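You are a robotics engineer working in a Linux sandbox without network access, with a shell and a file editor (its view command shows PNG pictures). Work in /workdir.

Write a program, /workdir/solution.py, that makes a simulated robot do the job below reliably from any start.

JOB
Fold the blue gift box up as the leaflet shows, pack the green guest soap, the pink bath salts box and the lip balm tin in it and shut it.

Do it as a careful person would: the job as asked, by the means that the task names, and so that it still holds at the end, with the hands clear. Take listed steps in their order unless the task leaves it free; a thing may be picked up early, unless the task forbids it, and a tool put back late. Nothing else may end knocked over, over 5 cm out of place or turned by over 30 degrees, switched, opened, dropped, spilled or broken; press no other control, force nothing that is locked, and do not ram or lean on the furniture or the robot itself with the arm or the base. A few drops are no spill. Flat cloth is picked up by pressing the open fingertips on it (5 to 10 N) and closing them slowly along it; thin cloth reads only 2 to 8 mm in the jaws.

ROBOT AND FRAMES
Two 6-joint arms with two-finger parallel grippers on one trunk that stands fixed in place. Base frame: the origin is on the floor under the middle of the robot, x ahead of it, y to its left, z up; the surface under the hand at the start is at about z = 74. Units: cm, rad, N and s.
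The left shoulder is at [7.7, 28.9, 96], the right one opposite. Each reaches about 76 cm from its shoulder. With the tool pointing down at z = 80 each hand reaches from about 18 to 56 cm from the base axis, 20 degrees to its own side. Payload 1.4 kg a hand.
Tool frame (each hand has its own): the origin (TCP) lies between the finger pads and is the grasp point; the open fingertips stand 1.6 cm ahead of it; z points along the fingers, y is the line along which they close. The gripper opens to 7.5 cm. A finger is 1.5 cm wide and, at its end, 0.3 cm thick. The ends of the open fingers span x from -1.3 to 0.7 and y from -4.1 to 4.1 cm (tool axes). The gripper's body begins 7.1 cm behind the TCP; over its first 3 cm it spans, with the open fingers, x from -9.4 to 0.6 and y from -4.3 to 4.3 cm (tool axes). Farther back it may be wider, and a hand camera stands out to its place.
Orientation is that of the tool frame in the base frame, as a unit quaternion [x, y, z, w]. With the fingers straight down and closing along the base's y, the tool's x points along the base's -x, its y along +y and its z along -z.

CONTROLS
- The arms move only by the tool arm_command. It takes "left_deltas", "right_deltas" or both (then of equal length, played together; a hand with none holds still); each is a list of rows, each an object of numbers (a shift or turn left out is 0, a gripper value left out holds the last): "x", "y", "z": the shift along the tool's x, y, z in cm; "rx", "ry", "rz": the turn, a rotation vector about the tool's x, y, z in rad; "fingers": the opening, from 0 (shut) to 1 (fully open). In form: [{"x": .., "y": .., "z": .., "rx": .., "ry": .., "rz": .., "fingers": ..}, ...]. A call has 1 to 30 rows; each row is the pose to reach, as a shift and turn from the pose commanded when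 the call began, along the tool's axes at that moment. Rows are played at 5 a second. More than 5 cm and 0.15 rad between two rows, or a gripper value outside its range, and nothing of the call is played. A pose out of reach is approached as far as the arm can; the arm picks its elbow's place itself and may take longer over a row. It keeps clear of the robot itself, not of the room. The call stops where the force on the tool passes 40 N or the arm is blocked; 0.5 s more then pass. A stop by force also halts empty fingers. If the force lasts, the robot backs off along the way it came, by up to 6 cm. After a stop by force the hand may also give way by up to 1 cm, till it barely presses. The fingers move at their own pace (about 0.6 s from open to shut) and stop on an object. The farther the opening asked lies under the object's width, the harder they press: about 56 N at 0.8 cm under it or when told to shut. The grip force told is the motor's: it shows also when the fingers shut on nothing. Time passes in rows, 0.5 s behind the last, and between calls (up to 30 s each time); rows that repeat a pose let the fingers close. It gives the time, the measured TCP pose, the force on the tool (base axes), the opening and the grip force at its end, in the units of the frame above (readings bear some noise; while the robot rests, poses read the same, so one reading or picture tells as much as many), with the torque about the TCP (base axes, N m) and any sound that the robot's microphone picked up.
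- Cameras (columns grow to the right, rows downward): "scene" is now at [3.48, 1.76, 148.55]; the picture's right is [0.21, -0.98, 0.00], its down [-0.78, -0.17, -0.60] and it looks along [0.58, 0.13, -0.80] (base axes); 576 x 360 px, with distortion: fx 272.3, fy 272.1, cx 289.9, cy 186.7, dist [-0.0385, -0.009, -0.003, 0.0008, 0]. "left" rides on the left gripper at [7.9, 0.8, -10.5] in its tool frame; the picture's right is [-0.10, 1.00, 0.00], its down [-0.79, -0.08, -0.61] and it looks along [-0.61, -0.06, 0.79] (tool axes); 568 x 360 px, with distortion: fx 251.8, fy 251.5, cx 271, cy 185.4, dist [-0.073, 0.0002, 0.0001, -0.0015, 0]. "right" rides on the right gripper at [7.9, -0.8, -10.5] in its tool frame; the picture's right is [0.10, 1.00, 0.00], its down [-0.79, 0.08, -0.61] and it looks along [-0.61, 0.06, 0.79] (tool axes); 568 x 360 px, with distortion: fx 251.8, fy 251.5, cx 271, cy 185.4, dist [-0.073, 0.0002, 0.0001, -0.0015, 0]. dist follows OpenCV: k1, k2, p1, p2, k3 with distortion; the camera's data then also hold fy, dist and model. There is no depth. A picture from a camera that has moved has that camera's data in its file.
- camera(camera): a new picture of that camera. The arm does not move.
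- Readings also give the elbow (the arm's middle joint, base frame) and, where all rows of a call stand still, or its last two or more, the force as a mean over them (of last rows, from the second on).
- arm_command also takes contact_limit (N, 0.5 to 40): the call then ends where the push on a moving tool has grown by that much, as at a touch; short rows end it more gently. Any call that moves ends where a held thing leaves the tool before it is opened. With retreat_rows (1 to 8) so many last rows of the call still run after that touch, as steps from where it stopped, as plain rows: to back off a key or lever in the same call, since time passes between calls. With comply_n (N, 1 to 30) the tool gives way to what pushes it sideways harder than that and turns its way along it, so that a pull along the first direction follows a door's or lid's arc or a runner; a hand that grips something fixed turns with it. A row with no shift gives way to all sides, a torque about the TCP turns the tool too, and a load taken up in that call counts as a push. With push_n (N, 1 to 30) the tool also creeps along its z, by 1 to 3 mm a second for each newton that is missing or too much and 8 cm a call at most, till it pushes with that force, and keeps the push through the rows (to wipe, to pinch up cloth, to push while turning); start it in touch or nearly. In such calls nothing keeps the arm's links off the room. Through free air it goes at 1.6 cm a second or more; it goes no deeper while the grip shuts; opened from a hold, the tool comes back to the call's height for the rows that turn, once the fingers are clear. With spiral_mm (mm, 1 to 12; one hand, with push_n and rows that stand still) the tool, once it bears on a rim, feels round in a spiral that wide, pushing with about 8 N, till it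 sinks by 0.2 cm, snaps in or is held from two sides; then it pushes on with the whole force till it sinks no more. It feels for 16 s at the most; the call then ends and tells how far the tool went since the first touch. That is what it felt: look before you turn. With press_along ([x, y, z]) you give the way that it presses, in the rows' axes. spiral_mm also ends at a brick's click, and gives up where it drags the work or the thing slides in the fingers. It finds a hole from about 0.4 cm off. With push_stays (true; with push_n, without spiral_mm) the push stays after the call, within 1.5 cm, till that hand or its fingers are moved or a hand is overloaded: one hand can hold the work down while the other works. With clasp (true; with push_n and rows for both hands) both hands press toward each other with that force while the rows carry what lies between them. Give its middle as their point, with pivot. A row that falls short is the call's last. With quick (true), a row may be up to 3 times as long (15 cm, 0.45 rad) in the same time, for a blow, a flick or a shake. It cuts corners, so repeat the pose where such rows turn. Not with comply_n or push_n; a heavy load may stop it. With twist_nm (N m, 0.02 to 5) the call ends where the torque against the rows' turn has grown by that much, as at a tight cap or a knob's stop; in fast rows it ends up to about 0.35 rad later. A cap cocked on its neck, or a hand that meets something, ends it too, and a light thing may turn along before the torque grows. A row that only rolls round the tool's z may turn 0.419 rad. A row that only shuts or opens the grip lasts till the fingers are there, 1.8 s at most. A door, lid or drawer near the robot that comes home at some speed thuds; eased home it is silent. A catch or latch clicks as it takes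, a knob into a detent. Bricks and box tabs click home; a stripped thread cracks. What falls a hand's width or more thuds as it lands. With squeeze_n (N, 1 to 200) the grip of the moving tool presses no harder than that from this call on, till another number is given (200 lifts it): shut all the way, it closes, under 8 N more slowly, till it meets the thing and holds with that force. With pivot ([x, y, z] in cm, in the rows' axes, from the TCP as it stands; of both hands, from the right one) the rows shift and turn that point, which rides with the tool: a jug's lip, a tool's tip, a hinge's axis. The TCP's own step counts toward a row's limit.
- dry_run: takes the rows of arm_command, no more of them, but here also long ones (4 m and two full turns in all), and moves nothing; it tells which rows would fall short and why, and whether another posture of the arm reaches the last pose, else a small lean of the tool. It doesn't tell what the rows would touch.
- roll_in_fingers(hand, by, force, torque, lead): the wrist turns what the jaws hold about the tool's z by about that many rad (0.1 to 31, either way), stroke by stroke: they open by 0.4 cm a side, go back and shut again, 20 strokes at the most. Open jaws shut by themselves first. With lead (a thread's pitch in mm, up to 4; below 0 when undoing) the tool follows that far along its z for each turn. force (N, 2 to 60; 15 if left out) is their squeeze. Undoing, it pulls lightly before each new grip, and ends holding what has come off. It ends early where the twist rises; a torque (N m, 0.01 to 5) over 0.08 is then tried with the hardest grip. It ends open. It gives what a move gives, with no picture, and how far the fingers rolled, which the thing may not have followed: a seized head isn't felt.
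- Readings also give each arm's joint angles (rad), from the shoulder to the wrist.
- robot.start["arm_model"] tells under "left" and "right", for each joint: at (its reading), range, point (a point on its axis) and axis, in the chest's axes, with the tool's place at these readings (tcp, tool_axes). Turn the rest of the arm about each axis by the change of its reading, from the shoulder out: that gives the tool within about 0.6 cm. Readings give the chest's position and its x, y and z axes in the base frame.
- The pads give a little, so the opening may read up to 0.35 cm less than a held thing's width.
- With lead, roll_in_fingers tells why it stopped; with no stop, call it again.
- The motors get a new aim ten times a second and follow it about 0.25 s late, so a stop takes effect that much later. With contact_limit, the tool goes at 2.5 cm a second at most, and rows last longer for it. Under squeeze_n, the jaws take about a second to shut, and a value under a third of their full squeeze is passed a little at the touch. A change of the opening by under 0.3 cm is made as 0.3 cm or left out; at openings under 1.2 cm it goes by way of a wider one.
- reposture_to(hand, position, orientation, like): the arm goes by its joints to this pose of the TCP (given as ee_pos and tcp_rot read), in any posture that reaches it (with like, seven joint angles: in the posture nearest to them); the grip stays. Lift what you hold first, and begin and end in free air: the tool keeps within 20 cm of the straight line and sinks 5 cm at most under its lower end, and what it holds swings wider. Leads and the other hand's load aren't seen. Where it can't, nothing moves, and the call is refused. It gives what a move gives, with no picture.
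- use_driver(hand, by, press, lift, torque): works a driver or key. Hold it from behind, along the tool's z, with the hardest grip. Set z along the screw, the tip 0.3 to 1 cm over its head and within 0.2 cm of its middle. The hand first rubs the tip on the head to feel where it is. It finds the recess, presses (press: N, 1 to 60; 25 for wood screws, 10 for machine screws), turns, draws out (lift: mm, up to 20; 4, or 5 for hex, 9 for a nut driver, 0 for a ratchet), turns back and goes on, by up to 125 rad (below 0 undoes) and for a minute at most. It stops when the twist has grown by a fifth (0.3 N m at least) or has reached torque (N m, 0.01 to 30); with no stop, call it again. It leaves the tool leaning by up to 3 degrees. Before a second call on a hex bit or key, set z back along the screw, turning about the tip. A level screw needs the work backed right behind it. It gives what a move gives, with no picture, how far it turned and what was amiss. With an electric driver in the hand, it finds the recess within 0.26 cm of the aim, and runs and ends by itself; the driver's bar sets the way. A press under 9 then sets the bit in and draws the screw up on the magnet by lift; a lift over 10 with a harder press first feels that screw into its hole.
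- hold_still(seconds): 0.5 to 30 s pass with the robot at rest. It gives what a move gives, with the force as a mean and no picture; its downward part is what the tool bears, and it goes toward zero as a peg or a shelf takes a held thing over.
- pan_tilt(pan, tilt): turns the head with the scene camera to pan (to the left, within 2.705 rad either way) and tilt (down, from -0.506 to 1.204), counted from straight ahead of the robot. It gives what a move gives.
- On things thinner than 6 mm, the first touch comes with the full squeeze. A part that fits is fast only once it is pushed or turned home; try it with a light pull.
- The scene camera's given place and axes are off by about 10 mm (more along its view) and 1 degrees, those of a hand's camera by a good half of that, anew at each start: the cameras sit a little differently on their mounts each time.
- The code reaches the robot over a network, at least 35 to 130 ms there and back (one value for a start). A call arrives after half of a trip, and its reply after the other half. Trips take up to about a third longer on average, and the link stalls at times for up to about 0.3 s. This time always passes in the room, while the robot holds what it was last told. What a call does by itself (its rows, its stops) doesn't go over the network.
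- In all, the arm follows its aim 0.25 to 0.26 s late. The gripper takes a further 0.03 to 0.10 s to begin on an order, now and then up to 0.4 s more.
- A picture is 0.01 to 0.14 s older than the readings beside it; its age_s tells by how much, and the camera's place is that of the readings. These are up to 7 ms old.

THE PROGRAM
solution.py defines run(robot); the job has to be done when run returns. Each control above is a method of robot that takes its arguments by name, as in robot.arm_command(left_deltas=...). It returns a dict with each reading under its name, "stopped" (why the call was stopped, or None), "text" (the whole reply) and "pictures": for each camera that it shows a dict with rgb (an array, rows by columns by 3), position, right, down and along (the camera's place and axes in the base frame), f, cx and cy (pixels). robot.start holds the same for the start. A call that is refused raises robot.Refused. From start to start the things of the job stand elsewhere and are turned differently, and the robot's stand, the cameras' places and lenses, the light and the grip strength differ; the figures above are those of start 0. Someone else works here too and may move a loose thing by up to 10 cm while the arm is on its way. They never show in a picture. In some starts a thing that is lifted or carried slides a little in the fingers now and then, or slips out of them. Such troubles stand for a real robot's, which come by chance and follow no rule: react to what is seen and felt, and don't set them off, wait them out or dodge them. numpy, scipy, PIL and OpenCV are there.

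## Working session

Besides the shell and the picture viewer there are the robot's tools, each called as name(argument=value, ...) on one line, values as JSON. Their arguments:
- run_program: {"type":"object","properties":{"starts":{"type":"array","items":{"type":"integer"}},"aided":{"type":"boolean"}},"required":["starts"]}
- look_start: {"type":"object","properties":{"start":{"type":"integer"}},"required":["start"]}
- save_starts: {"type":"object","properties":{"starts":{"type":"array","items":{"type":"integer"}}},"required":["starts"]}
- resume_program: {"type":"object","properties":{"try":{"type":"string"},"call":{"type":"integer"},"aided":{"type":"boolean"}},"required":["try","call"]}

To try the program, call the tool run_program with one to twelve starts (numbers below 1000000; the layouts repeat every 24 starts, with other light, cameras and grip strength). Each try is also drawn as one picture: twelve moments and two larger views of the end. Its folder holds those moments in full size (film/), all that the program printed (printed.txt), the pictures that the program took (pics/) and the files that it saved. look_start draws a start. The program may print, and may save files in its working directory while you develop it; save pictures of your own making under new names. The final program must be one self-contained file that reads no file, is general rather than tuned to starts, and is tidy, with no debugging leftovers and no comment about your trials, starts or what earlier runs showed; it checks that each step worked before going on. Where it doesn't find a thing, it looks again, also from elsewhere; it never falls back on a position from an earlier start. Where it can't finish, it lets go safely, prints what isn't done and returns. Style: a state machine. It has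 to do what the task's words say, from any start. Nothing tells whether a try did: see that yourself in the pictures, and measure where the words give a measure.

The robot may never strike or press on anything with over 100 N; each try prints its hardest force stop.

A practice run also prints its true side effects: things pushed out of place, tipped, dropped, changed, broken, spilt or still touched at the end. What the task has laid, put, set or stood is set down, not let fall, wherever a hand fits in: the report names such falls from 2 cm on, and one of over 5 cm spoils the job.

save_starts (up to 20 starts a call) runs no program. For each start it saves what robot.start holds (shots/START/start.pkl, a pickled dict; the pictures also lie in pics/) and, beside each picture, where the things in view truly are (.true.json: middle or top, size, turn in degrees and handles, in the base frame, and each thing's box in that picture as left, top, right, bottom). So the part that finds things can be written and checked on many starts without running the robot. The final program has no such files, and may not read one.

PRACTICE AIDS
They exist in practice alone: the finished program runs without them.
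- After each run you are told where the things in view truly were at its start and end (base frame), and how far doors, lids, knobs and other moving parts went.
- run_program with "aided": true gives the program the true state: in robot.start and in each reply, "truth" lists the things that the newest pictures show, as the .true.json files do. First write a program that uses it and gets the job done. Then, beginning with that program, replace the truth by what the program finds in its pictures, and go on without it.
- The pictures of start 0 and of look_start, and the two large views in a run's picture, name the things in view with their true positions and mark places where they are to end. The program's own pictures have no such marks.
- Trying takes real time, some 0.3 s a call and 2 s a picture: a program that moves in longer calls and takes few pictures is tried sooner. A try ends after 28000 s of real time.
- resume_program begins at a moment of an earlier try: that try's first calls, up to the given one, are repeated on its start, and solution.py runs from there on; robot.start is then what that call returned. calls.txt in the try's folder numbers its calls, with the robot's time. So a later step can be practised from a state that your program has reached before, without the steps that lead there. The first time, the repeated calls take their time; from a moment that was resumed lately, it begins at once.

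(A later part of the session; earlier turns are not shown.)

```bash
cd /workdir; sed -n 360,700p src/g_job.py; cat src/h_states.py
```

```text
        if self.worker(LEFT).where()[2] < 8:
            self.worker(LEFT).let_go(15)
            self.worker(LEFT).stand_by()
        self.see()
        grip, axes = vec(9.5, 2, 4.4), attitude(-90, 40)
        work.go(work.aim(grip + 8 * EZ, axes, 5, tip=TCP))
        work.go(work.aim(grip, axes, 5, tip=TCP), step=2)
        work.go(work.aim(grip, axes, 0, tip=TCP))
        note('clamped', work.gap)
        check(.6 < work.gap < 1.2, 'the fingers do not hold the right wall')
        work.press(work.aim(grip, axes, 0, tip=TCP, force=-18 * EZ, at=(5, 1, 0)))
        self.see()

    def place_box(self):
        """Slides the formed box, held by a wall, to where it is packed and shut."""
        work, footprint = self.worker(RIGHT), rim(oblong(-12, 13, -7, 11))[0][::2, :2]
        station = best_station(self.room, footprint, np.clip(self.edge + 7.5, 38, 41), (38, 10))
        if work.where()[2] > 8:
            if self.holds_gift() or np.linalg.norm(self.box.rim() - station.folded(self.box.folds).rim(), axis=1).max() < 4:
                return
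            self.clamp_front(RIGHT)
        place, axes = self.arms.pose('right')
        spin = station.axes @ self.box.axes.T
        work.go(Aim(place, axes, 0))
        work.go(Aim(station.origin + spin @ (place - self.box.origin), spin @ axes, 0), step=1)
        work.let_go(15)
        self.box = station.folded(self.box.folds)
        self.park(LEFT, RIGHT)
        self.see()
        check(np.linalg.norm(self.box.origin - station.origin) < 3, 'the box has not come to its place')

    # ------------------------------------------------------------ packing

    def grasp_for(self, name, gift):
        """The nod and the poses, for looking and for gripping, of the handiest grasp that is within reach; else None."""
        home = bearing(SHOULDER['right'][:2] - gift.place)
        headings = [home] if name == 'tin' else sorted((gift.heading, gift.heading + 180), key=lambda h: abs(wrap(h - home)))
        for tilt, nod, heading in product((0, 7, -7, 13, -13), (30, 36, 24, 42), headings):
            axes = attitude(heading, nod, tilt)
            grip = vec(*gift.place, TABLE + 2.3 + 2 * abs(axes[2, 1])) - .8 * axes[:, 2] * (1, 1, 0)
            look = grip - 9 * axes[:, 2] + 4 * EZ
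            if all(within_reach('right', place, axes) for place in (grip, grip + 5 * EZ, look)):
                return nod, Aim(look, axes, FULL_GAP), Aim(grip, axes, FULL_GAP)
        return None

    def find_gifts(self):
        """Where the gifts lie that are not yet packed."""
        found = {}
        for view in self.views():
            found = {name: found.get(name) or view.gift(name) for name in GIFT_WIDTH if name not in self.packed}
            note('gifts', found)
            if all(found.values()):
                return found
        raise Failed('a gift is not in sight')

    def draw_nearer(self, gift):
        """Presses lightly on a gift that is too far to grip and slides it to where the last one was taken from."""
        work = Worker(self.arms, Box(0, 0, 0), 'right', RIGHT)
        home = bearing(SHOULDER['right'][:2] - gift.place)
        way = unit(home if self.emptied is None else bearing(self.emptied - gift.place))
        start = vec(*gift.place + .5 * way, 2.4)
        end = start + 8 * vec(*way, 0)
        leans = [attitude(home + 90, 0, tilt) for tilt in range(30, 63, 2)]
        axes = next((axes for axes in leans if within_reach('right', *work.aim(start + 3 * EZ, axes)[:2])), leans[-1])
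        work.go(work.aim(end + 8 * EZ, axes), work.aim(start + 3 * EZ, axes))
        work.go(work.aim(start, axes), work.aim(start, axes, force=-4 * EZ), step=1)
        work.go(work.aim(end, axes, force=vec(*1.5 * way, -4)), work.aim(end + 3 * EZ, axes), step=1.2)
        self.park(RIGHT)

    def pick(self):
        """Takes the next gift that is within reach and lifts it."""
        if len(self.packed) == len(GIFT_WIDTH):
            return 'right wing'
        if self.holds_gift():
            return 'put the gift in'
        work = self.worker(RIGHT)
        for _ in range(4):
            self.see()
            gifts = self.find_gifts()
            name = next((name for name in gifts if self.grasp_for(name, gifts[name])), None)
            if name:
                break
            self.draw_nearer(min(gifts.values(), key=lambda gift: np.linalg.norm(gift.place - SHOULDER['right'][:2])))
        check(name, 'a gift is out of reach')
        gift = gifts[name]
        for _ in range(3):
            look = self.grasp_for(name, gift)[1]
            work.go(look._replace(place=vec(*look.place[:2], TABLE + 18), gap=0), look)
            before, gift = gift, self.view('right').gift(name)
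            note('closer', name, gift)
            check(gift and self.grasp_for(name, gift), f'the {name} is not where it was')
            if np.linalg.norm(gift.place - before.place) < 2:
                break
        nod, _, grip = self.grasp_for(name, gift)
        work.go(grip._replace(place=grip.place + 4 * EZ))
        work.go(grip, step=2)
        work.go(grip._replace(gap=0), squeeze_n=20)
        self.carried, self.emptied = (name, nod, grip), gift.place
        note('gripped', work.gap, nod)
        self.check_carried()
        work.go(Aim(grip.place + 3 * EZ, grip.axes, 0), Aim(grip.place + 5 * EZ, grip.axes, 0), step=2)
        return 'put the gift in'

    def holds_gift(self):
        return bool(self.carried) and abs(self.arms.gap('right') - GIFT_WIDTH[self.carried[0]]) < .6

    def check_carried(self):
        check(self.holds_gift(), f'the fingers do not hold the {self.carried[0]}')

    def overhang(self, name):
        """How far the gift in the right hand reaches from the fingers toward the hand's camera."""
        place, axes = self.arms.pose('right')
        cells = GRID[self.view('right').coloured(name, place[2] - TABLE - 2)] - place[:2]
        along, across = (cells @ turn(EZ, bearing(axes[:, 0]))[:2, :2]).T
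        along = along[(np.abs(across) < 1.5) & (np.abs(along) < 9)]
        return np.percentile(along, 98) if len(along) else np.nan

    def put(self):
        """Sets the gift down in the next free place, from left to right."""
        work, (name, nod, _) = self.worker(RIGHT), self.carried
        x, tilt = SLOTS[len(self.packed)]
        level, axes = attitude(-90, nod + 3), attitude(-90, nod, tilt)
        goal = vec(x, .3, 2.3 + 2.2 * abs(axes[2, 1]))
        work.go(work.aim((max(24, work.where()[0]), -5, 8.5), level, tip=TCP))
        self.check_carried()
        note('overhang', name, self.overhang(name))
        self.see()
        above = work.aim((.6 * x, -1.5, 11.5), attitude(-90, nod + 3, tilt), tip=TCP)
        work.go(work.aim((16, -3, 11.5), level, tip=TCP), above)
        self.check_carried()
        work.go(work.aim(goal, axes, tip=TCP), step=1.5)
        self.check_carried()
        gap = work.gap + 1
        note('down', work.where(tip=TCP))
        check(work.is_at(goal, 1.5, TCP), f'the {name} does not get down to its place')
        work.go(work.aim(goal, axes, gap, tip=TCP))
        self.carried = None
        work.go(work.aim(goal + (-.1 * x, 0, 2), axes, gap, tip=TCP), above._replace(gap=gap), step=2, squeeze_n=200)
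        work.go(work.aim((22, -5, 15), level, tip=TCP))
        self.park(RIGHT)
        gift = self.see().gift(name)
        note('put', name, gift and self.box.axes[:2, :2].T @ (gift.place - self.box.origin[:2]))
        check(not gift or self.box.holds(gift.place), f'the {name} has not stayed in the box')
        self.packed.append(name)
        return 'pick a gift'

    # ------------------------------------------------------------ shutting

    def clamp_front(self, side):
        """This side's hand takes the box by its front wall."""
        work, grip, axes = self.worker(side), vec(6.2, -5.9, 5.2), attitude(0, 45)
        if work.is_at(grip, 2.5, TCP):
            return
        work.go(work.aim((16, -6, 14), axes, 5, tip=TCP), work.aim(grip + (1, 0, 6), axes, 4, tip=TCP))
        work.go(work.aim(grip, axes, 4, tip=TCP), step=2)
        work.go(work.aim(grip, axes, 0, tip=TCP))
        note('clamped', work.gap)
        work.check_pinch('front wall')
        work.press(work.aim(grip, axes, 0, tip=TCP, force=-12 * EZ, at=(5, -4, 0)))
        self.see()

    def wing(self, side):
        """Twists a wing of the upright lid inward, then squeezes it flat on the lid so that it springs back to square."""
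        work, helper, name = self.worker(side), self.worker(-side), HAND[side] + ' wing'
        hinge, start = vec(8.68, 6.2, 13.5), self.fold(name)
        if start > 75:
            return

        def aim(angle, gap=0.0, back=0.0):
            axes = attitude(-angle, 44)
            return work.aim(hinge + 4 * vec(*unit(-angle), 0) - back * axes[:, 2], axes, gap, tip=TCP)

        def from_side(x, y, gap):
            return work.aim((x, y, 14.3), attitude(0, 48), gap)

        self.clamp_front(-side)
        work.go(aim(start, 5, 7))
        work.go(aim(start, 5), step=2)
        work.go(aim(start), aim(start))
        note('wing pinched', work.gap)
        work.check_pinch('wing')
        work.go(*map(aim, np.arange(110, start, -5)[::-1]), step=1.5)
        self.arms.wait(8)
        note('twisted')
        work.go(*map(aim, range(105, 59, -5)), step=1.5)
        work.go(aim(60, 4), aim(60, 4, 7), step=2)
        work.go(from_side(15, 5.6, 4.4))
        work.go(from_side(5.5, 5.6, 4.4), step=1)
        work.go(from_side(5.5, 6, 0), step=1)
        thickness = work.gap
        note('squeezed', thickness)
        work.go(from_side(5.5, 5.6, 4.4), from_side(15, 5.6, 4.4), step=2)
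        check(.45 < thickness < 1, 'the wing was not squeezed on the lid')
        self.box.folds[name] = 90
        if side == RIGHT:
            helper.let_go(15)
            helper.go(helper.aim((18, -3, 17), attitude(0, 40)))
            self.see()

    def tuck(self):
        """Bends the tuck flap forward and holds it so, till it keeps the bend."""
        work, start = self.worker(LEFT), self.fold('tuck') + 4
        if start > 54:
            return

        def aim(lid, hand, gap=0.0, back=0.0):
            axes = turn(EX, hand) @ attitude(0, 30)
            return work.aim(on_lid(lid, hand - lid, 3.8, 3) - back * axes[:, 2], axes, gap, tip=TCP)

        def path(*keys):
            return [aim(*key) for a, b in zip(keys, keys[1:]) for key in np.linspace(a, b, 8)[1:]]

        self.clamp_front(RIGHT)
        work.go(work.aim((13, 4, 27), turn(EX, 15) @ attitude(0, 35), 5, tip=TCP), aim(-1, start + 8, 5, 4.5))
        work.go(aim(-1, start, 5), step=2)
        work.go(aim(-1, start), aim(-1, start))
        note('tuck pinched', work.gap)
        work.check_pinch('tuck flap')
        work.go(*path((-1, start), (-12, 60), (-30, 76)), step=1.5)
        self.arms.wait(30)
        note('tuck bent')
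        work.check_pinch('tuck flap')
        work.go(*path((-30, 76), (3, 70)), step=1.5)
        work.go(aim(3, 70, 3), aim(3, 70, 3, 5), work.aim((12, 0, 25), turn(EX, 45) @ attitude(0, 40), 3), step=2)
        self.worker(RIGHT).let_go(15)
        self.park(RIGHT)
        self.see({'tuck': 59})

    def lower_lid(self):
        """Pushes the lid part way down, so that it stays leaning forward."""
        work = self.worker(LEFT)

        def aim(lid, along, off=.15, down=0.0):
            return work.aim(on_lid(lid, 0, along, 0, off), attitude(0, 42, np.interp(lid, (0, 50), (3, 20))), force=-down * EZ)

        work.go(work.aim((12, 3, 24), attitude(0, 45, 35)), work.aim((2, 8.5, 23), attitude(0, 42, 15)))
        work.go(aim(0, -1.5, 2), step=2)
        work.go(*(aim(lid, along, down=1) for lid, along in ((10, -2), (25, -2.7), (40, -3.3), (52, -3.8))), step=1)
        note('lid down', work.where())
        check(work.is_at(on_lid(52, 0, -3.8), 4), 'the lid does not give way')
        work.go(aim(20, -3, 1), aim(15, 4, 1), step=2)
        work.go(work.aim((8, 11, 20), attitude(0, 42)))
        self.see({'lid': 18})

    def shut(self):
        """With the left fingers behind the box, the right hand bends the flap in and lowers the lid over it."""
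        work, helper = self.worker(RIGHT), self.worker(LEFT)
        stop = attitude(0, 42, -18)
        helper.go(helper.aim((2, 11, 14), attitude(0, 42, 0)), helper.aim((0, 10, 4), stop))
        helper.go(helper.aim((-.5, 8.5, .8), stop), helper.aim((-.5, 6.4, .8), stop), step=1)
        helper.press(helper.aim((-.5, 6.4, .1), stop, force=-15 * EZ))
        note('stop', helper.where())
        self.box.x, self.box.y = self.box.point(0, helper.where()[1] - 6.1)[:2]

        def straddle(lid, tuck, push, down, slack, shift=(0, 0)):
            """One finger's pad on the flap, the other one on the lid."""
            front, lean = on_lid(lid, tuck, 3.7, .5, .15), np.clip(lid + tuck / 2 - 90, -10, 32)
            normal = turn(EX, lid) @ EY
            gap = (on_lid(lid, 0, 0, .5, .15) - front) @ normal / (turn(EX, lean) @ EY @ normal)
            return work.aim(front + (0, *shift), attitude(0, 45, lean), min(FULL_GAP, gap + slack), 1, (0, push, -down))

        def press(y, z, lean, down):
            """The rear finger alone on the lid."""
            return work.aim((.5, y, z), attitude(0, 45, lean), 7, -1, -down * EZ)

        lid, tuck, shift = self.fold('lid'), self.fold('tuck'), np.zeros(2)
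        work.go(work.aim((16, -2, 23), attitude(0, 40)))
        if lid < 64:
            work.go(straddle(lid + 4, tuck, 0, 0, 2.5, (-.5, 4)))
            work.go(straddle(lid + 4, tuck + 6, 0, .5, 2.5, (-.3, 0)), step=1)
            for least, tuck, push, down, slack in TUCKING:
                angle = max(least, min(lid, 54))
                work.go(straddle(angle, tuck, push, down, slack, shift), step=.7)
                miss = (on_lid(angle, tuck, 3.7, 0, .15) - work.where(work.gap, 1))[1:]
                shift = np.clip(shift + .6 * miss * (tuck > 90), -1.5, 1.5)
                note('shut', angle, tuck, miss, work.where(work.gap, -1))
        else:
            work.go(press(-1.4, 13, 22, 0))
        work.go(press(-1.4, 8.6, 22, 4), step=.7)
        note('over', work.where(7, -1))
        work.go(press(-2.2, 7.5, 12, 4), press(-2.6, 6.5, 8, 10), step=.5)
        self.arms.wait(3)
        note('pressed', work.where(7, -1))
        work.go(press(-2.6, 6.5, 8, 0), press(-2.6, 8, 8, 0), step=.5)
        work.go(press(-1, 17, 10, 0), step=1.5)
        helper.go(helper.aim((-.5, 6.4, .5), stop), helper.aim((0, 9, 1), stop), helper.aim((2, 11, 14), attitude(0, 42, 0)), step=2)
        self.park(LEFT)

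    def inspect(self):
        """Looks at the lid from the side."""
        work = self.worker(RIGHT)
        work.go(work.aim((20, -4, 22), attitude(0, 40)), work.aim((17, 0, 18.5), attitude(0, 42)))
        view = self.view('right')
        self.park(RIGHT)
        self.see({'lid': 90, 'tuck': 90})
        self.box.folds.update(view.folds_of(self.box, {'lid': range(0, 94, 3), 'tuck': range(40, 101, 6)}))
        note('lid', self.fold('lid'), self.fold('tuck'))
        check(self.fold('lid') > 82, 'the lid has not stayed shut')

    # ------------------------------------------------------------ after a failure

    def get_clear(self):
        """Takes the hands off the card, the one that was at work first; a gift that is still held stays in the hand."""
        sides = sorted(HAND, key=lambda side: HAND[side] not in self.arms.busy)
        if self.holds_gift():
            self.worker(RIGHT).rise(12)
            sides.remove(RIGHT)
        else:
            self.carried = None
        for side in sides:
            self.worker(side).back_out()
        self.park(*sides)

    def recover(self, creases):
        """Gets clear and looks where the box is and how far these creases have got."""
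        self.get_clear()
        view = self.view()
        for name in creases:
            self.box.folds.update(view.folds_of(self.box, {name: range(0, 111, 4)}))
        view = self.see(turns=range(0, 360, 6))
        for name in creases:
            self.box.folds.update(view.folds_of(self.box, {name: range(0, 111, 4)}))
        note('recovered', self.box, {name: self.fold(name) for name in creases})

    def give_up(self):
        """Sets a gift that is still held back where it lay, and gets clear."""
        if self.holds_gift():
            work, grip = self.worker(RIGHT), self.carried[2]._replace(gap=0)
            work.rise(12)
            work.go(grip._replace(place=grip.place + 10 * EZ), grip, step=2)
            self.carried = None
        self.get_clear()


# ---------------------------------------------------------------- the state machine

State = namedtuple('State', 'step arguments again creases', defaults=((), None, ()))
# A state that works leads to the next one, unless its step names another. One that fails leads, after a look at
# its creases, to `again`, or else to itself.
STATES = {
    'survey': State(Job.survey),
    'fetch the blank': State(Job.place_blank),
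    'calibrate': State(Job.calibrate_arms, again='fetch the blank'),
    'square the blank': State(Job.place_blank),
    'left back ear': State(Job.back_ear, [LEFT], creases=['left back ear']),
    'front crease': State(Job.tip_floor, creases=['left back ear']),
    'front wall': State(Job.front_wall, again='front crease', creases=['front']),
    'draw in': State(Job.draw_in),
    'left front ear': State(Job.front_ear, [LEFT], creases=['front', 'left front ear']),
    'left inner wall': State(Job.inner_wall, [LEFT], creases=['left inner wall']),
    'right back ear': State(Job.back_ear, [RIGHT], creases=['right back ear']),
    'right front ear': State(Job.front_ear, [RIGHT], creases=['front', 'right front ear']),
    'right inner wall': State(Job.inner_wall, [RIGHT], creases=['right inner wall']),
    'draw in further': State(Job.draw_in),
    'back wall': State(Job.back_wall, creases=['back']),
    'right outer wall': State(Job.outer_wall, [RIGHT], 'back wall', ['back', 'right outer wall']),
    'lock the right side': State(Job.lock_side, [RIGHT], 'back wall', ['back', 'right outer wall']),
    'clamp the side': State(Job.clamp_side),
    'left outer wall': State(Job.outer_wall, [LEFT], 'clamp the side', ['left outer wall']),
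    'lock the left side': State(Job.lock_side, [LEFT], 'clamp the side', ['left outer wall']),
    'place the box': State(Job.place_box),
    'pick a gift': State(Job.pick, again='place the box'),
    'put the gift in': State(Job.put, again='place the box'),
    'right wing': State(Job.wing, [RIGHT], 'place the box', ['right wing']),
    'left wing': State(Job.wing, [LEFT], 'place the box', ['left wing']),
    'tuck flap': State(Job.tuck, again='place the box', creases=['tuck']),
    'lower the lid': State(Job.lower_lid),
    'shut the lid': State(Job.shut, again='inspect'),
    'inspect': State(Job.inspect, again='shut the lid'),
}
NEXT = dict(zip(STATES, [*list(STATES)[1:], None]))
ATTEMPTS = 4


def work_through(job, name):
    """Runs the states from this one on; gives the one that could not be done, or None."""
    failures = Counter()
    while name:
        state = STATES[name]
        try:
            name = state.step(job, *state.arguments) or NEXT[name]
        except Failed as trouble:
            print(f'{name}: {trouble}')
            failures[name, len(job.packed)] += 1
            if failures[name, len(job.packed)] == ATTEMPTS or not any(tried(job.recover, state.creases) for _ in range(ATTEMPTS)):
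                return name
            name = state.again or name
    return None


def run(robot):
    job = Job(robot)
    stuck = work_through(job, 'survey')
    if stuck:
        any(tried(job.give_up) for _ in range(ATTEMPTS))
        names = list(STATES)
        print('Not done:', ', '.join(names[names.index(stuck):]))
    else:
        print('The box is folded, packed and shut.')
```

```bash
cd /workdir; cat src/d_sight.py; cat b.py; cat dev/st.py dev/sh.py dev/ed.py m.py
```

```text
# ---------------------------------------------------------------- sight

# Colours as log(green / red) and log(blue / green), less those of the lit table.
TONES = {'wood': (0, 0), 'shade': (-.11, -.08), 'grey': (.12, .2), 'card': (.35, .47),
         'soap': (.25, -.1), 'salts': (-.2, .25), 'tin': (.03, -.45)}
GIFT_SIZE = {'tin': (3.4, 3.4), 'soap': (7.2, 5.0), 'salts': (8.2, 5.0)}  # of the coloured patch seen from above
GRID_STEP, GRID_CORNER = .2, vec(14, -54)
GRID = np.stack(np.meshgrid(np.arange(GRID_CORNER[0], 80, GRID_STEP), np.arange(GRID_CORNER[1], 48, GRID_STEP)), -1)
Gift = namedtuple('Gift', 'place heading')


class View:
    """A picture, its camera and its colours."""

    def __init__(self, picture, correction=np.zeros(6)):
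        self.given = np.array(picture['position'], float), np.array([picture[k] for k in ('right', 'down', 'along')], float).T
        self.pose = nudged(*self.given, correction)
        self.focal, self.centre = vec(picture['f'], picture['fy']), vec(picture['cx'], picture['cy'])
        self.dist = np.array(picture['dist'], float)
        rgb = cv2.GaussianBlur(np.asarray(picture['rgb'], np.float32), (0, 0), .6) + 5
        colour = np.dstack([np.diff(np.log(rgb)), rgb.sum(2)])
        table = self.from_above(colour, 0)[::5, 100::5].reshape(-1, 3)
        table = table[(table[:, 0] + table[:, 1] < -.22) & (table[:, 2] > 350)]
        wood = np.median(table, 0) if len(table) > 50 else np.float32([-.15, -.25, 480])
        self.tone, self.light = colour[..., :2] - wood[:2], colour[..., 2] / wood[2]
        self.blue = self.tone.sum(2) / sum(TONES['card'])  # 0 on lit wood, 1 on lit card
        self.bare = self.blue - .2 * self.light + .03  # below 0 on wood, lit or in shade
        _, patch, stats, _ = cv2.connectedComponentsWithStats((self.bare < 0).astype(np.uint8))
        self.bare[(patch > 0) & (stats[patch, cv2.CC_STAT_AREA] < 900)] = 0  # gifts in the box are no wood

    def hide_fingers(self):
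        """Leaves out the part of a hand camera's picture that its own shut fingers fill."""
        rows, columns = np.indices(self.blue.shape)
        fingers = np.abs(columns - self.centre[0]) < .85 * (rows - self.centre[1] + 50)
        self.blue[fingers] = self.bare[fingers] = np.nan

    def pixels(self, points, pose=None):
        place, axes = pose or self.pose
        local = (points - place) @ axes
        x, y = np.moveaxis(local[..., :2] / np.maximum(local[..., 2:], 1), -1, 0)
        k1, k2, p1, p2, k3 = self.dist
        r = np.minimum(x * x + y * y, 2.5)
        gain = 1 + r * (k1 + r * (k2 + r * k3))
        bent = x * gain + 2 * p1 * x * y + p2 * (r + 2 * x * x), y * gain + 2 * p2 * x * y + p1 * (r + 2 * y * y)
        return np.stack(bent, -1) * self.focal + self.centre

    @staticmethod
    def at(image, pixels):
        """The image's values at these pixels (rows by columns by 2); NaN outside the picture."""
        return cv2.remap(image, pixels.astype(np.float32), None, cv2.INTER_LINEAR, borderValue=(np.nan,) * 3)

    def from_above(self, image, height):
        """The image laid on GRID at this height over the table."""
        return self.at(image, self.pixels(np.dstack([GRID, np.full(GRID.shape[:2], TABLE + height)])))

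    def coloured(self, name, height):
        """The cells of GRID that show this colour."""
        apart = np.linalg.norm(self.from_above(self.tone, height)[:, :, None] - np.float32(list(TONES.values())), axis=3)
        return (apart.argmin(2) == list(TONES).index(name)) & np.isfinite(apart[..., 0])

    def paint(self, box, zoom=1):
        """The mask of the pixels that the card would cover."""
        mask = np.zeros(np.multiply(self.blue.shape, zoom), np.uint8)
        for name, (spin, shift) in box.panels().items():
            corners = np.array([(*corner, z) for corner in PANELS[name].outline for z in (0, CARD)])
            points = self.pixels(np.vstack([corners, RIMS[name][0]]) @ spin.T + shift)
            hull = cv2.convexHull(np.round(16 * np.clip((points + .5) * zoom - .5, -2e4, 2e4)).astype(np.int32))
            cv2.fillConvexPoly(mask, hull, 1, shift=4)
        return mask

    def evidence(self):
        """1 where the picture shows card, -1 where it shows wood, else 0."""
        return (self.blue > .62).astype(np.float32) - (self.bare < 0)

    def edges(self, box, reach):
        """For rim points on the card's outline: their index, the nearest pixel within reach where card meets bare
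        wood, and the outline's outward normal there."""
        points = self.pixels(box.rim())
        along = self.pixels(box.rim(.05)) - points
        normals = along[:, ::-1] * (1, -1) / (np.linalg.norm(along, axis=1, keepdims=True) + 1e-9)
        probes = points[:, None] + vec(-2, -.4, .4, 2)[:, None] * normals[:, None]
        free = self.at(self.paint(box, 4).astype(np.float32), (probes + .5) * 4 - .5) < .5
        behind, before = free[:, :2].all(1), free[:, 2:].all(1)
        normals *= np.where(before, 1, -1)[:, None]
        steps = np.arange(-reach - 3, reach + 3.6, .5)
        line = points[:, None] + steps[:, None] * normals[:, None]
        profile = self.at(self.blue, line)
        inner, outer = profile[:, :-13], profile[:, 12:-1]
        here, beyond = profile[:, 6:-7] - (inner + outer) / 2, profile[:, 7:-6] - (inner + outer) / 2
        crossing = (here >= 0) & (beyond < 0) & (inner > .55) & (self.at(self.bare, line)[:, 12:-1] < 0)
        offset = np.where(crossing, steps[6:-7] + .5 * here / np.maximum(here - beyond, 1e-6), np.inf)
        offset = offset[np.arange(len(points)), np.abs(offset).argmin(1)]
        index = np.flatnonzero((behind != before) & np.isfinite(offset))
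        return index, points[index] + offset[index, None] * normals[index], normals[index]

    def fit(self, scene, spread, reaches):
        """Finds the change, of about this spread, for which scene(change) gives the box and the camera's pose that
        suit the picture's edges best. Gives it with the number of edge points that then lie on the outline."""
        change, hits = np.zeros(len(spread)), 0
        for reach in reaches:
            box, self.pose = scene(change)
            index, found, normals = self.edges(box, reach)

            def misses(trial):
                moved, pose = scene(trial)
                apart = ((self.pixels(moved.rim()[index], pose) - found) * normals).sum(1)
                return np.r_[apart / max(.5, reach / 5), np.repeat(trial / spread / 3, 20)]

            result = least_squares(misses, change, loss='cauchy', x_scale=spread, ftol=1e-3, max_nfev=12)
            change, hits = result.x, int((np.abs(result.fun[:len(index)]) < 2).sum())
        self.pose = scene(change)[1]
        return change, hits

    def fit_camera(self, box, reaches):
        """Puts the camera where it must have been to see the box so."""
        start = self.pose
        return self.fit(lambda change: (box, nudged(*start, change)), np.full(6, 3.0), reaches)[1]

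    def fit_box(self, box, reaches=(6, 3, 2)):
        """The box nearby, with its creases about as given, that suits the picture."""
        names, pose = list(box.folds), self.pose

        def scene(change):
            return Box(*vec(box.x, box.y, box.yaw) + change[:3], zip(names, list(box.folds.values()) + change[3:])), pose

        change, hits = self.fit(scene, vec(3, 3, 8, *[4] * len(names)), reaches)
        return scene(change)[0], hits

    def clash(self, box):
        """The share of the pixels under the box that show bare wood."""
        return float((self.bare[self.paint(box) > 0] < 0).mean())

    def find_camera(self, box):
        """Puts a hand's camera where it must have been to see the box so; tells whether that is sure."""
        scores = cv2.matchTemplate(np.pad(self.evidence(), 60), self.paint(box).astype(np.float32), cv2.TM_CCORR)
        across, down = np.degrees((vec(*cv2.minMaxLoc(scores)[3]) - 60) / self.focal)
        self.pose = nudged(*self.pose, vec(0, 0, 0, down, -across, 0))
        return self.fit_camera(box, (20, 10, 5, 2)) > 70 and self.clash(box) < .03

    def search_box(self, box, turns):
        """Tries the box all over the picture with these changes of its yaw and gives the best."""
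        evidence, best = self.evidence(), (-np.inf, box)
        middle = self.pixels(box.origin)
        stretch = np.array([self.pixels(box.origin + way) - middle for way in (EX, EY)]).T
        for change in turns:
            mask = self.paint(Box(box.x, box.y, box.yaw + change, box.folds))
            left, top, width, height = cv2.boundingRect(mask)
            scores = cv2.matchTemplate(evidence, mask[top:top + height, left:left + width].astype(np.float32), cv2.TM_CCORR)
            _, score, _, corner = cv2.minMaxLoc(scores)
            if score > best[0]:
                shift = np.linalg.solve(stretch, vec(*corner) - (left, top))
                best = score, Box(box.x + shift[0], box.y + shift[1], wrap(box.yaw + change), box.folds)
        return best[1]

    def find_box(self, guess, turns):
        """The box near the guess or else anywhere in the picture, or None."""
        box, hits = self.fit_box(guess)
        if hits < 70 or self.clash(box) > .04:
            found, count = self.fit_box(self.search_box(self.search_box(guess, turns), range(-4, 5, 2)))
            if count >= max(70, hits + 20) and self.clash(found) < .05:
                box, hits = found, count
            elif hits < 40:
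                box = guess
        note('seen', hits, self.clash(box), box)
        return box if self.clash(box) < .12 and self.evidence()[self.paint(box) > 0].mean() > .05 else None

    def folds_of(self, box, choices):
        """Which of these angles, {crease: angles}, suit the picture best; in doubt, those nearest to the box's own."""
        evidence = self.evidence()

        def score(folds):
            doubt = sum(abs(angle - box.folds.get(name, 0)) for name, angle in folds.items())
            return evidence[self.paint(box.folded(folds)) > 0].sum() - .25 * doubt

        return max((dict(zip(choices, angles)) for angles in product(*choices.values())), key=score)

    def gift(self, name):
        """Where this gift lies and the heading of its length, or None."""
        mask = self.coloured(name, 2.3 if name == 'tin' else 1.6).astype(np.uint8)
        mask = cv2.morphologyEx(cv2.morphologyEx(mask, cv2.MORPH_CLOSE, np.ones((5, 5))), cv2.MORPH_OPEN, np.ones((3, 3)))
        best = 3.0, None
        for contour in cv2.findContours(mask, cv2.RETR_EXTERNAL, cv2.CHAIN_APPROX_SIMPLE)[0]:
            middle, sides, heading = cv2.minAreaRect(contour)
            misfit = np.abs(GRID_STEP * np.sort(sides)[::-1] - GIFT_SIZE[name]).sum()
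            if misfit < best[0]:
                best = misfit, Gift(GRID_CORNER + GRID_STEP * vec(*middle), heading + 90 * (sides[0] < sides[1]))
        return best[1]

    def table_edge(self):
        """The x of the table's front edge."""
        top = (np.abs(self.from_above(self.blue, 0)) < .16) & (self.from_above(self.light, 0) > .8)
        top |= self.from_above(self.blue, 0) > .62
        share = top[(GRID[:, 0, 1] > -22) & (GRID[:, 0, 1] < 26)].mean(0)
        return GRID[0, np.argmax(np.convolve(share, np.ones(15) / 15, 'same') > .5), 0]

    def room(self, edge):
        """For each cell of GRID, how far it is from the tray with the gifts and from the things at the back."""
        light, blue = self.from_above(self.light, .8), self.from_above(self.blue, .8)
        gifts = np.any([self.coloured(name, .8) for name in GIFT_SIZE], axis=0)
        back = GRID[..., 0] > edge + 51
        mask = (((light < .8) & (blue < .15)) | gifts) & (GRID[..., 0] > edge + .5) & ~back
        mask = cv2.morphologyEx(mask.astype(np.uint8), cv2.MORPH_CLOSE, np.ones((5, 5)))
        taken = back.astype(np.uint8)
        for contour in cv2.findContours(cv2.morphologyEx(mask, cv2.MORPH_OPEN, np.ones((7, 7))), cv2.RETR_EXTERNAL,
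                                        cv2.CHAIN_APPROX_SIMPLE)[0]:
            patch = cv2.drawContours(np.zeros_like(taken), [contour], 0, 1, cv2.FILLED)
            if gifts[patch > 0].sum() > 100:
                taken |= patch
        return GRID_STEP * (cv2.distanceTransform(1 - taken, cv2.DIST_L2, 5) - cv2.distanceTransform(taken, cv2.DIST_L2, 5))


def calibrate(sightings):
    """Finds the joints' zero errors from where the hands' cameras truly were, as told by the flat blank.

    A sighting is (hand, joint readings, the camera's given pose in the tool frame, its pose in the box's frame).
    Gives each hand's zero errors and camera correction, and where the blank lies."""
    usual = vec(.8, .6, 1.2, 2.5, 1.5, 1.8, .35, .35, 1, .45, .25, .2)

    def unpack(values):
        return {'left': values[:12], 'right': values[12:24]}, Box(*values[24:])

    def misses(values):
        errors, box = unpack(values)
        rows = [own / usual for own in errors.values()]
        for hand, joints, mount, seen in sightings:
            place, axes = arm_shape(hand, joints + np.radians(errors[hand][:6]))[:2]
            place, axes = nudged(place + axes @ mount[0], axes @ mount[1], errors[hand][6:])
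            rows += [(place - box.point(*seen[0])) / .12, np.degrees(spin_between(axes, box.axes @ seen[1])) / .24]
        return np.concatenate(rows)

    result = least_squares(misses, np.r_[np.zeros(24), 40, 12, -90], loss='soft_l1', f_scale=1.5, ftol=1e-5)
    note('calibration', np.abs(result.fun[24:]).reshape(-1, 6).max(1).round(1))
    errors, box = unpack(result.x)
    return {hand: np.radians(own[:6]) for hand, own in errors.items()}, {hand: own[6:] for hand, own in errors.items()}, box


#!/usr/bin/env python3
# build: b.py [run[:start] mark] [first=state] [last=state] [q=1] [f=max failures]
import sys,glob,pickle,zlib
a=[x for x in sys.argv[1:] if '=' not in x]; kw=dict(x.split('=') for x in sys.argv[1:] if '=' in x)
res=None
if a:
    n,_,st=a[0].partition(':')
    run=sorted(glob.glob(f'/workdir/runs/{int(n):03d}_start{st or "*"}'))[0]; res=pickle.load(open(run+'/log.pkl','rb'))[1][int(a[1]) if a[1].isdigit() else a[1]]
    print('resume',run.split('/')[-1],'call',pickle.loads(zlib.decompress(res))[1])
fs=sorted(glob.glob('/workdir/src/*.py'))
s=''.join(open(f).read() for f in fs)+open('/workdir/dev/shim.py').read()+f"import zlib as _zl\nRESUME={res!r}\nFIRST={kw.get('first')!r}\nLAST={kw.get('last')!r}\nQUIET={kw.get('q',0)}\nMAXFAIL={kw.get('f',99)}\n"+open('/workdir/dev/runner.py').read()
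open('/workdir/solution.py','w').write(s)
"""st.py RUN:S a b : hand poses in the true box frame per call"""
exec(open('/workdir/dev/L.py').read())
n,_,s=sys.argv[1].partition(':'); L=runlog(rundir(n,s or None)); b=None
def att(R):
    z=R[:,2]; return 'z(%.2f %.2f %.2f) cam%.0f'%(*z,bearing(R[:,0]))
for c,e in L.items():
    r=e[3]
    if any(t['name']=='blue gift box' for t in r.get('truth',[])) and (b is None or c<=int(sys.argv[2])): b=tbox(r)
    if int(sys.argv[2])<=c<=int(sys.argv[3]) and 'left_ee_pos' in r:
        out=[]
        for h in sys.argv[4:] or ('left','right'):
            a=e[2][h]; out+=[h[0],b.axes.T@(r[h+'_ee_pos']-b.origin),'aim',b.axes.T@(a[0]-b.origin),att(b.axes.T@a[1]),'F',(b.axes.T@r[h+'_wrist_force']).round(0),r[h+'_finger_gap'],'q',np.delete(r[h+'_joint angles'],2)]
        t=[t for t in r['truth'] if t['name']=='blue gift box']
        print(c,*out,(t[0]['centre'],t[0]['yaw']) if t else '')
"""sh.py RUN:S a b : finger tips in the true box frame (calibrated), forces, lid and tuck"""
exec(open('/workdir/dev/L.py').read())
import zlib
n,_,s=sys.argv[1].partition(':'); d=rundir(n,s or None); L=runlog(d); M=pickle.load(open(d+'/log.pkl','rb'))[1]
zero=pickle.loads(zlib.decompress(list(M.values())[-1]))[2][3]; keys=(sys.argv[4] if len(sys.argv)>4 else 'lid,tuck,back,front').split(','); F={}
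for c,e in L.items():
    r=e[3]; t=[t for t in r.get('truth',[]) if t['name']=='blue gift box']
    if t: b=tbox(r); F.update(b.folds); tilt=t[0]['tilt']
    if int(sys.argv[2])<=c<=int(sys.argv[3]) and 'left_ee_pos' in r:
        out=[]
        for h in ('left','right'):
            p,R=arm_shape(h,joints_for(h,np.array(r[h+'_ee_pos']),Rotation.from_quat(r[h+'_tcp_rot']).as_matrix())+zero[h])[:2]; g=r[h+'_finger_gap']
            out+=[h[0],(b.axes.T@(p+R@fingertip(R,g,1 if h=='right' else 0)-b.origin)).round(1),'F',(b.axes.T@r[h+'_wrist_force']).round(0),g]
        print(c,*out,(b.x,b.y,b.yaw,tilt),*[round(F.get(k,0)) for k in keys])
def sub(f,a,b,n=1):
    f=f if '/' in f else __import__('glob').glob(f'/workdir/src/{f}_*.py')[0]
    s=open(f).read(); assert a in s,(f,a); open(f,'w').write(s.replace(a,b,n))
def meth(f,name,new):
    """replace a method or function"""
    import re
    f=__import__('glob').glob(f'/workdir/src/{f}_*.py')[0]; s=open(f).read()
    m=re.search(r'^( *)def '+name+r'\(.*?(?=^\1(def |@|# ---|[A-Z])|^(class|def|# ---)|\Z)',s,re.S|re.M); assert m,name
    tail=m.group()[len(m.group().rstrip('\n')):]
    open(f,'w').write(s[:m.start()]+(new.strip('\n')+tail if new else '')+s[m.end():])
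#!/usr/bin/env python3
# montage: m.py run cols scale names...  (names: numbers or 'all'); hand pictures are turned upright
import sys,glob,os
from PIL import Image,ImageDraw
_n,_,_s=sys.argv[1].partition(':'); run=sorted(glob.glob(f'/workdir/runs/{int(_n):03d}_start{_s or "*"}'))[0]; cols=int(sys.argv[2]); sc=float(sys.argv[3])
fs=[f for f in sorted(glob.glob(run+'/pics/*.png')) if not os.path.basename(f).startswith('000')]
a=sys.argv[4:]
crop=None
for x in a:
    if x.startswith('crop='): crop=tuple(map(int,x[5:].split(',')))
a=[x for x in a if not x.startswith('crop=')]
if a and a[0] in('scene','left','right'): fs=[f for f in fs if a[0] in os.path.basename(f)]; a=a[1:]
if a and ':' in a[0]: fs=eval('fs['+a[0]+']')
elif a: fs=[fs[int(x)] for x in a]
w,h=(576,360) if not crop else (crop[2]-crop[0],crop[3]-crop[1])
w,h=int(w*sc),int(h*sc)
M=Image.new('RGB',(w*cols,h*((len(fs)+cols-1)//cols)))
for i,f in enumerate(fs):
    im=Image.open(f).convert('RGB')
    if 'scene' not in f: im=im.rotate(180)
    if crop: im=im.crop(crop)
    im=im.resize((int(im.width*sc),int(im.height*sc)),Image.BICUBIC); ImageDraw.Draw(im).text((3,3),os.path.basename(f)[:-4],fill='red')
    M.paste(im,(w*(i%cols),h*(i//cols)))
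M.save('/tmp/m.png'); print(len(fs),M.size)
```

```bash
cd /workdir; ls runs | tail -20; ls runs/072_start55; cat runs/072_start55/notes.txt | tail -60
```

```text
067_start17
067_start2
068_start1
069_start1
070_start1
071_start26
071_start28
071_start36
071_start38
071_start39
071_start41
071_start43
071_start47
072_start50
072_start52
072_start55
072_start60
072_start64
072_start65
072_start68
calls.txt
film
film.png
log.pkl
notes.txt
pics
printed.txt
solution.py
77 looks left 6  
78 seen 257 0.0 err(0.2 2.4 -0.4)  
78 calibration [0.6 0.6 0.9 1.1 0.6 0.7 1.1 0.7 0.8 0.8 0.9 1.5 1.1]  
79 calibrated err(-0.3 -0.3 -0.9) [ 0.5 -0.2  0.6 -1.1 -0.1 -1.6] [-0.4 -0.1  0.7  1.   1.1 -0.3]  
## square the blank call 79
79 station 27.13 38.63 10.0  
79 slide [0.3  2.13] -0.1  
86 seen 385 0.0 err(-0.2 -0.4 -1.0)  (38.8, 9.9, -89.0, 0)
## left back ear call 86
90 holding right [-5.61  1.57 -0.44]  
91 seen 311 0.0 err(-0.2 -0.4 -1.2)  
96 edge 0 -0.09 [-0.28  0.02]  
97 carried 0.01 43.51 Lbe=44 
103 swept 156.94 4.19 Lbe=159 
107 seen 323 0.0 err(-0.2 -0.4 -0.2) Lbe=95 
107 fold left back ear 100  
## front crease call 107
112 holding right [-2.49 -8.62 -0.38]  
113 seen 317 0.0 err(-0.2 -0.3 -0.2)  
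116 pinched 0.2 Lbe=90 
117 tipped front=45 Rout=2 (37.0, 9.9, -89.0, 45)
## front wall call 123
127 holding right [-4.47  2.57 -0.56] front=19 (38.7, 10.0, -90.0, 0)
128 seen 325 0.0 err(-0.1 -0.4 -0.3)  
129 seen 324 0.0 err(-0.1 -0.4 -0.3)  
129 fold front 20  
134 swept 145.94 4.49 front=146 Lfe=-26 Rout=0 Rfe=-26 
138 seen 252 0.0 err(-0.1 -0.4 -0.4) front=87 Rfe=-12 
138 fold front 92  
## draw in call 138
138 draw in [-0.58  0.39] 0.44  
## left front ear call 138
141   STOP stopped in row 4 (right hand): the force on the tool passed its limit at 40 N (the readings are from after the stop); the commanded pose is now the measured one
143 ear pinched 0.2 Lfe=33 front=83 
145 ear held 0.2 Lfe=141 
151 seen 264 0.0 err(-0.1 -0.3 -0.7) front=87 
151 fold left front ear 84  
## left inner wall call 151
156 edge 0 -0.08 [-0.18 -0.03] Lfe=84 
157 carried 0.14 59.28 Lin=16 Ltop=43 
163 swept 166.69 4.17 Lin=11 Ltop=157 Lfe=103 
167 seen 236 0.0 err(-0.1 -0.4 -0.6) front=85 Lin=4 Ltop=94 
167 fold left inner wall 60  
## right back ear call 167
173 holding left [-5.15  1.59 -0.06] Lfe=84 Lbe=88 
174 seen 237 0.0 err(-0.2 -0.3 -0.4)  
180 FAILED right back ear: the finger missed the card's edge
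193 seen 305 0.0 err(-0.1 -0.3 -0.5)  
193 recovered err(-0.1 -0.3 -0.5) right back ear:0  
## right back ear2 call 193
197 holding left [-5.32  1.59 -0.03]  
198 seen 236 0.0 err(-0.1 -0.3 -0.4)  
204 FAILED right back ear2: the finger missed the card's edge
217 seen 304 0.0 err(-0.1 -0.3 -0.5)  
217 recovered err(-0.1 -0.3 -0.5) right back ear:0  
## right back ear3 call 217
221 holding left [-5.31  1.65 -0.07]  
222 seen 238 0.0 err(-0.2 -0.3 -0.4)  
228 FAILED right back ear3: the finger missed the card's edge
229 end  
```

```bash
cd /workdir; python3 dev/sh.py 72:55 173 181 "right back ear"; python3 dev/st.py 72:55 174 181 right;  python3 dev/sh.py 72:55 91 98 "left back ear"; python3 dev/st.py 72:55 91 98 left; sed -n 174,182p runs/072_start55/calls.txt | cut -c1-300
```

```text
173 l [-4.8  1.5 -0.1] F [-0. -1. 23.] 0.0 r [22.6  0.4 12.8] F [ 0.  1. -0.] 0.0 (38.5, 9.7, -89.0, 0) 0
175 l [-4.9  1.6 -0. ] F [ 1.  1. 23.] 0.0 r [ 9.9  7.6 11. ] F [ 2. -2.  0.] 7.51 (38.5, 9.7, -89.0, 0) 0
176 l [-4.9  1.6 -0. ] F [-1.  1. 23.] 0.0 r [10.2  7.6  2.3] F [ 1. -1.  0.] 7.51 (38.5, 9.7, -89.0, 0) 0
177 l [-4.9  1.6 -0. ] F [-0. -0. 23.] 0.0 r [10.4  7.2  1.4] F [ 1. -2.  7.] 7.48 (38.5, 9.7, -89.0, 0) 0
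178 l [-4.9  1.6 -0. ] F [ 1.  0. 23.] 0.0 r [9.9 7.1 1.3] F [ 9. -4. 10.] 7.51 (38.5, 9.7, -89.0, 0) 0
179 l [-4.9  1.6 -0. ] F [ 1.  0. 24.] 0.0 r [7.7 7.9 2.8] F [ 2. -2.  1.] 7.51 (38.5, 9.7, -89.0, 0) 0
180 l [-4.8  1.6 -0. ] F [-2. -0. 24.] 0.0 r [5.  8.2 3.1] F [ 0. -0.  1.] 7.51 (38.5, 9.7, -89.0, 0) 0
181 l [-4.8  1.6 -0. ] F [ 0. -0. 23.] 0.0 r [5.6 8.  2.5] F [ 2. -1.  0.] 7.51 (38.5, 9.7, -89.0, 0) 0
175 r [12.93  7.84 12.27] aim [13.59  8.05 12.59] z(-0.24 0.34 -0.91) cam-96 F [ 2. -2.  0.] 7.51 q [0.53 0.65 1.46 0.61 1.54 0.56] ([38.5, 9.7, 74.1], -89.0)
176 r [13.23  7.87  3.59] aim [13.59  8.05  3.99] z(-0.24 0.34 -0.91) cam-96 F [ 1. -1.  0.] 7.51 q [0.52 0.79 1.6  0.32 1.54 0.55] ([38.5, 9.7, 74.1], -89.0)
177 r [13.44  7.48  2.69] aim [14.27  6.8   1.19] z(-0.22 0.30 -0.93) cam-95 F [ 1. -2.  7.] 7.48 q [0.52 0.8  1.61 0.32 1.55 0.56] ([38.5, 9.7, 74.1], -89.0)
178 r [12.89  7.39  2.61] aim [9.65 7.17 2.32] z(-0.33 0.32 -0.89) cam-95 F [ 9. -4. 10.] 7.51 q [0.54 0.83 1.56 0.37 1.56 0.56] ([38.5, 9.7, 74.1], -89.0)
179 r [10.84  8.2   3.69] aim [11.16  7.89  3.29] z(-0.34 0.34 -0.88) cam-96 F [ 2. -2.  1.] 7.51 q [0.53 0.8  1.6  0.24 1.46 0.56] ([38.5, 9.7, 74.1], -89.0)
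180 r [8.11 8.44 3.98] aim [8.67 7.91 3.36] z(-0.34 0.34 -0.87) cam-96 F [ 0. -0.  1.] 7.51 q [0.58 0.84 1.52 0.26 1.49 0.61] ([38.5, 9.7, 74.1], -89.0)
181 r [8.67 8.31 3.58] aim [9.1  8.17 3.49] z(-0.30 0.37 -0.88) cam-95 F [ 2. -1.  0.] 7.51 q [0.59 0.84 1.52 0.28 1.54 0.59] ([38.5, 9.7, 74.1], -89.0)
92 l [-12.3   8.3  11. ] F [-1. -1.  0.] 7.48 r [ 6.   1.3 -0.5] F [-2.  0. 24.] 0.0 (38.8, 9.9, -89.0, 0) 0
93 l [-12.1   8.3   2.4] F [-0.  0.  0.] 7.48 r [ 6.   1.3 -0.5] F [-1.  0. 23.] 0.0 (38.8, 9.9, -89.0, 0) 0
94 l [-12.3   7.5   0.9] F [ 1. -3.  5.] 7.45 r [ 6.   1.3 -0.5] F [ 1.  0. 22.] 0.0 (38.8, 9.9, -89.0, 0) 0
95 l [-10.6   7.8   1. ] F [-6. -1.  5.] 7.51 r [ 6.   1.3 -0.5] F [-1.  0. 21.] 0.0 (38.8, 9.9, -89.0, 0) 0
96 l [-10.6   7.9   1. ] F [-5. -3.  0.] 7.51 r [ 6.   1.3 -0.5] F [ 1. -0. 23.] 0.0 (38.8, 9.9, -89.0, 0) 0
97 l [-9.2  7.8  4.8] F [-4. -3.  3.] 7.51 r [ 6.   1.4 -0.5] F [-2. -0. 23.] 0.0 (38.8, 9.9, -90.0, 0) 44
98 l [-11.3   8.2   4.5] F [ 1. -0.  1.] 7.48 r [ 6.   1.4 -0.5] F [ 0.  0. 24.] 0.0 (38.8, 9.9, -90.0, 0) 18
92 l [-12.95   8.24  12.67] aim [-12.67   8.39  12.59] z(0.25 0.34 -0.91) cam-86 F [-1. -1.  0.] 7.48 q [0.07 0.45 1.75 0.58 1.35 0.19] ([38.8, 9.9, 74.1], -89.0)
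93 l [-12.8    8.23   4.09] aim [-12.67   8.39   3.99] z(0.25 0.34 -0.91) cam-86 F [-0.  0.  0.] 7.48 q [0.07 0.62 1.87 0.29 1.35 0.19] ([38.8, 9.9, 74.1], -89.0)
94 l [-13.02   7.49   2.53] aim [-12.85   7.13   1.58] z(0.24 0.29 -0.92) cam-86 F [ 1. -3.  5.] 7.45 q [0.07 0.65 1.89 0.27 1.36 0.19] ([38.8, 9.9, 74.1], -89.0)
95 l [-11.3    7.81   2.69] aim [-8.8   7.39  2.43] z(0.34 0.30 -0.89) cam-86 F [-6. -1.  5.] 7.51 q [0.1  0.66 1.88 0.25 1.35 0.22] ([38.8, 9.9, 74.1], -89.0)
96 l [-11.25   7.85   2.65] aim [-8.45  7.71  2.72] z(0.34 0.31 -0.89) cam-86 F [-5. -3.  0.] 7.51 q [0.11 0.66 1.87 0.26 1.37 0.23] ([38.8, 9.9, 74.1], -89.0)
97 l [-9.75  7.88  6.46] aim [-7.02  7.53  6.49] z(0.34 0.30 -0.89) cam-86 F [-4. -3.  3.] 7.51 q [0.14 0.58 1.83 0.37 1.38 0.27] ([38.8, 9.9, 74.1], -90.0)
98 l [-11.84   8.36   6.18] aim [-11.55   8.36   6.11] z(0.25 0.34 -0.91) cam-86 F [ 1. -0.  1.] 7.48 q [0.09 0.57 1.85 0.34 1.36 0.22] ([38.8, 9.9, 74.1], -90.0)
174 377.1 s camera
175 378.6 s arm_command
176 379.8 s arm_command
177 381.5 s arm_command
178 384.1 s arm_command
179 387.8 s arm_command
180 391.0 s arm_command
181 391.7 s arm_command
182 392.5 s arm_command
```

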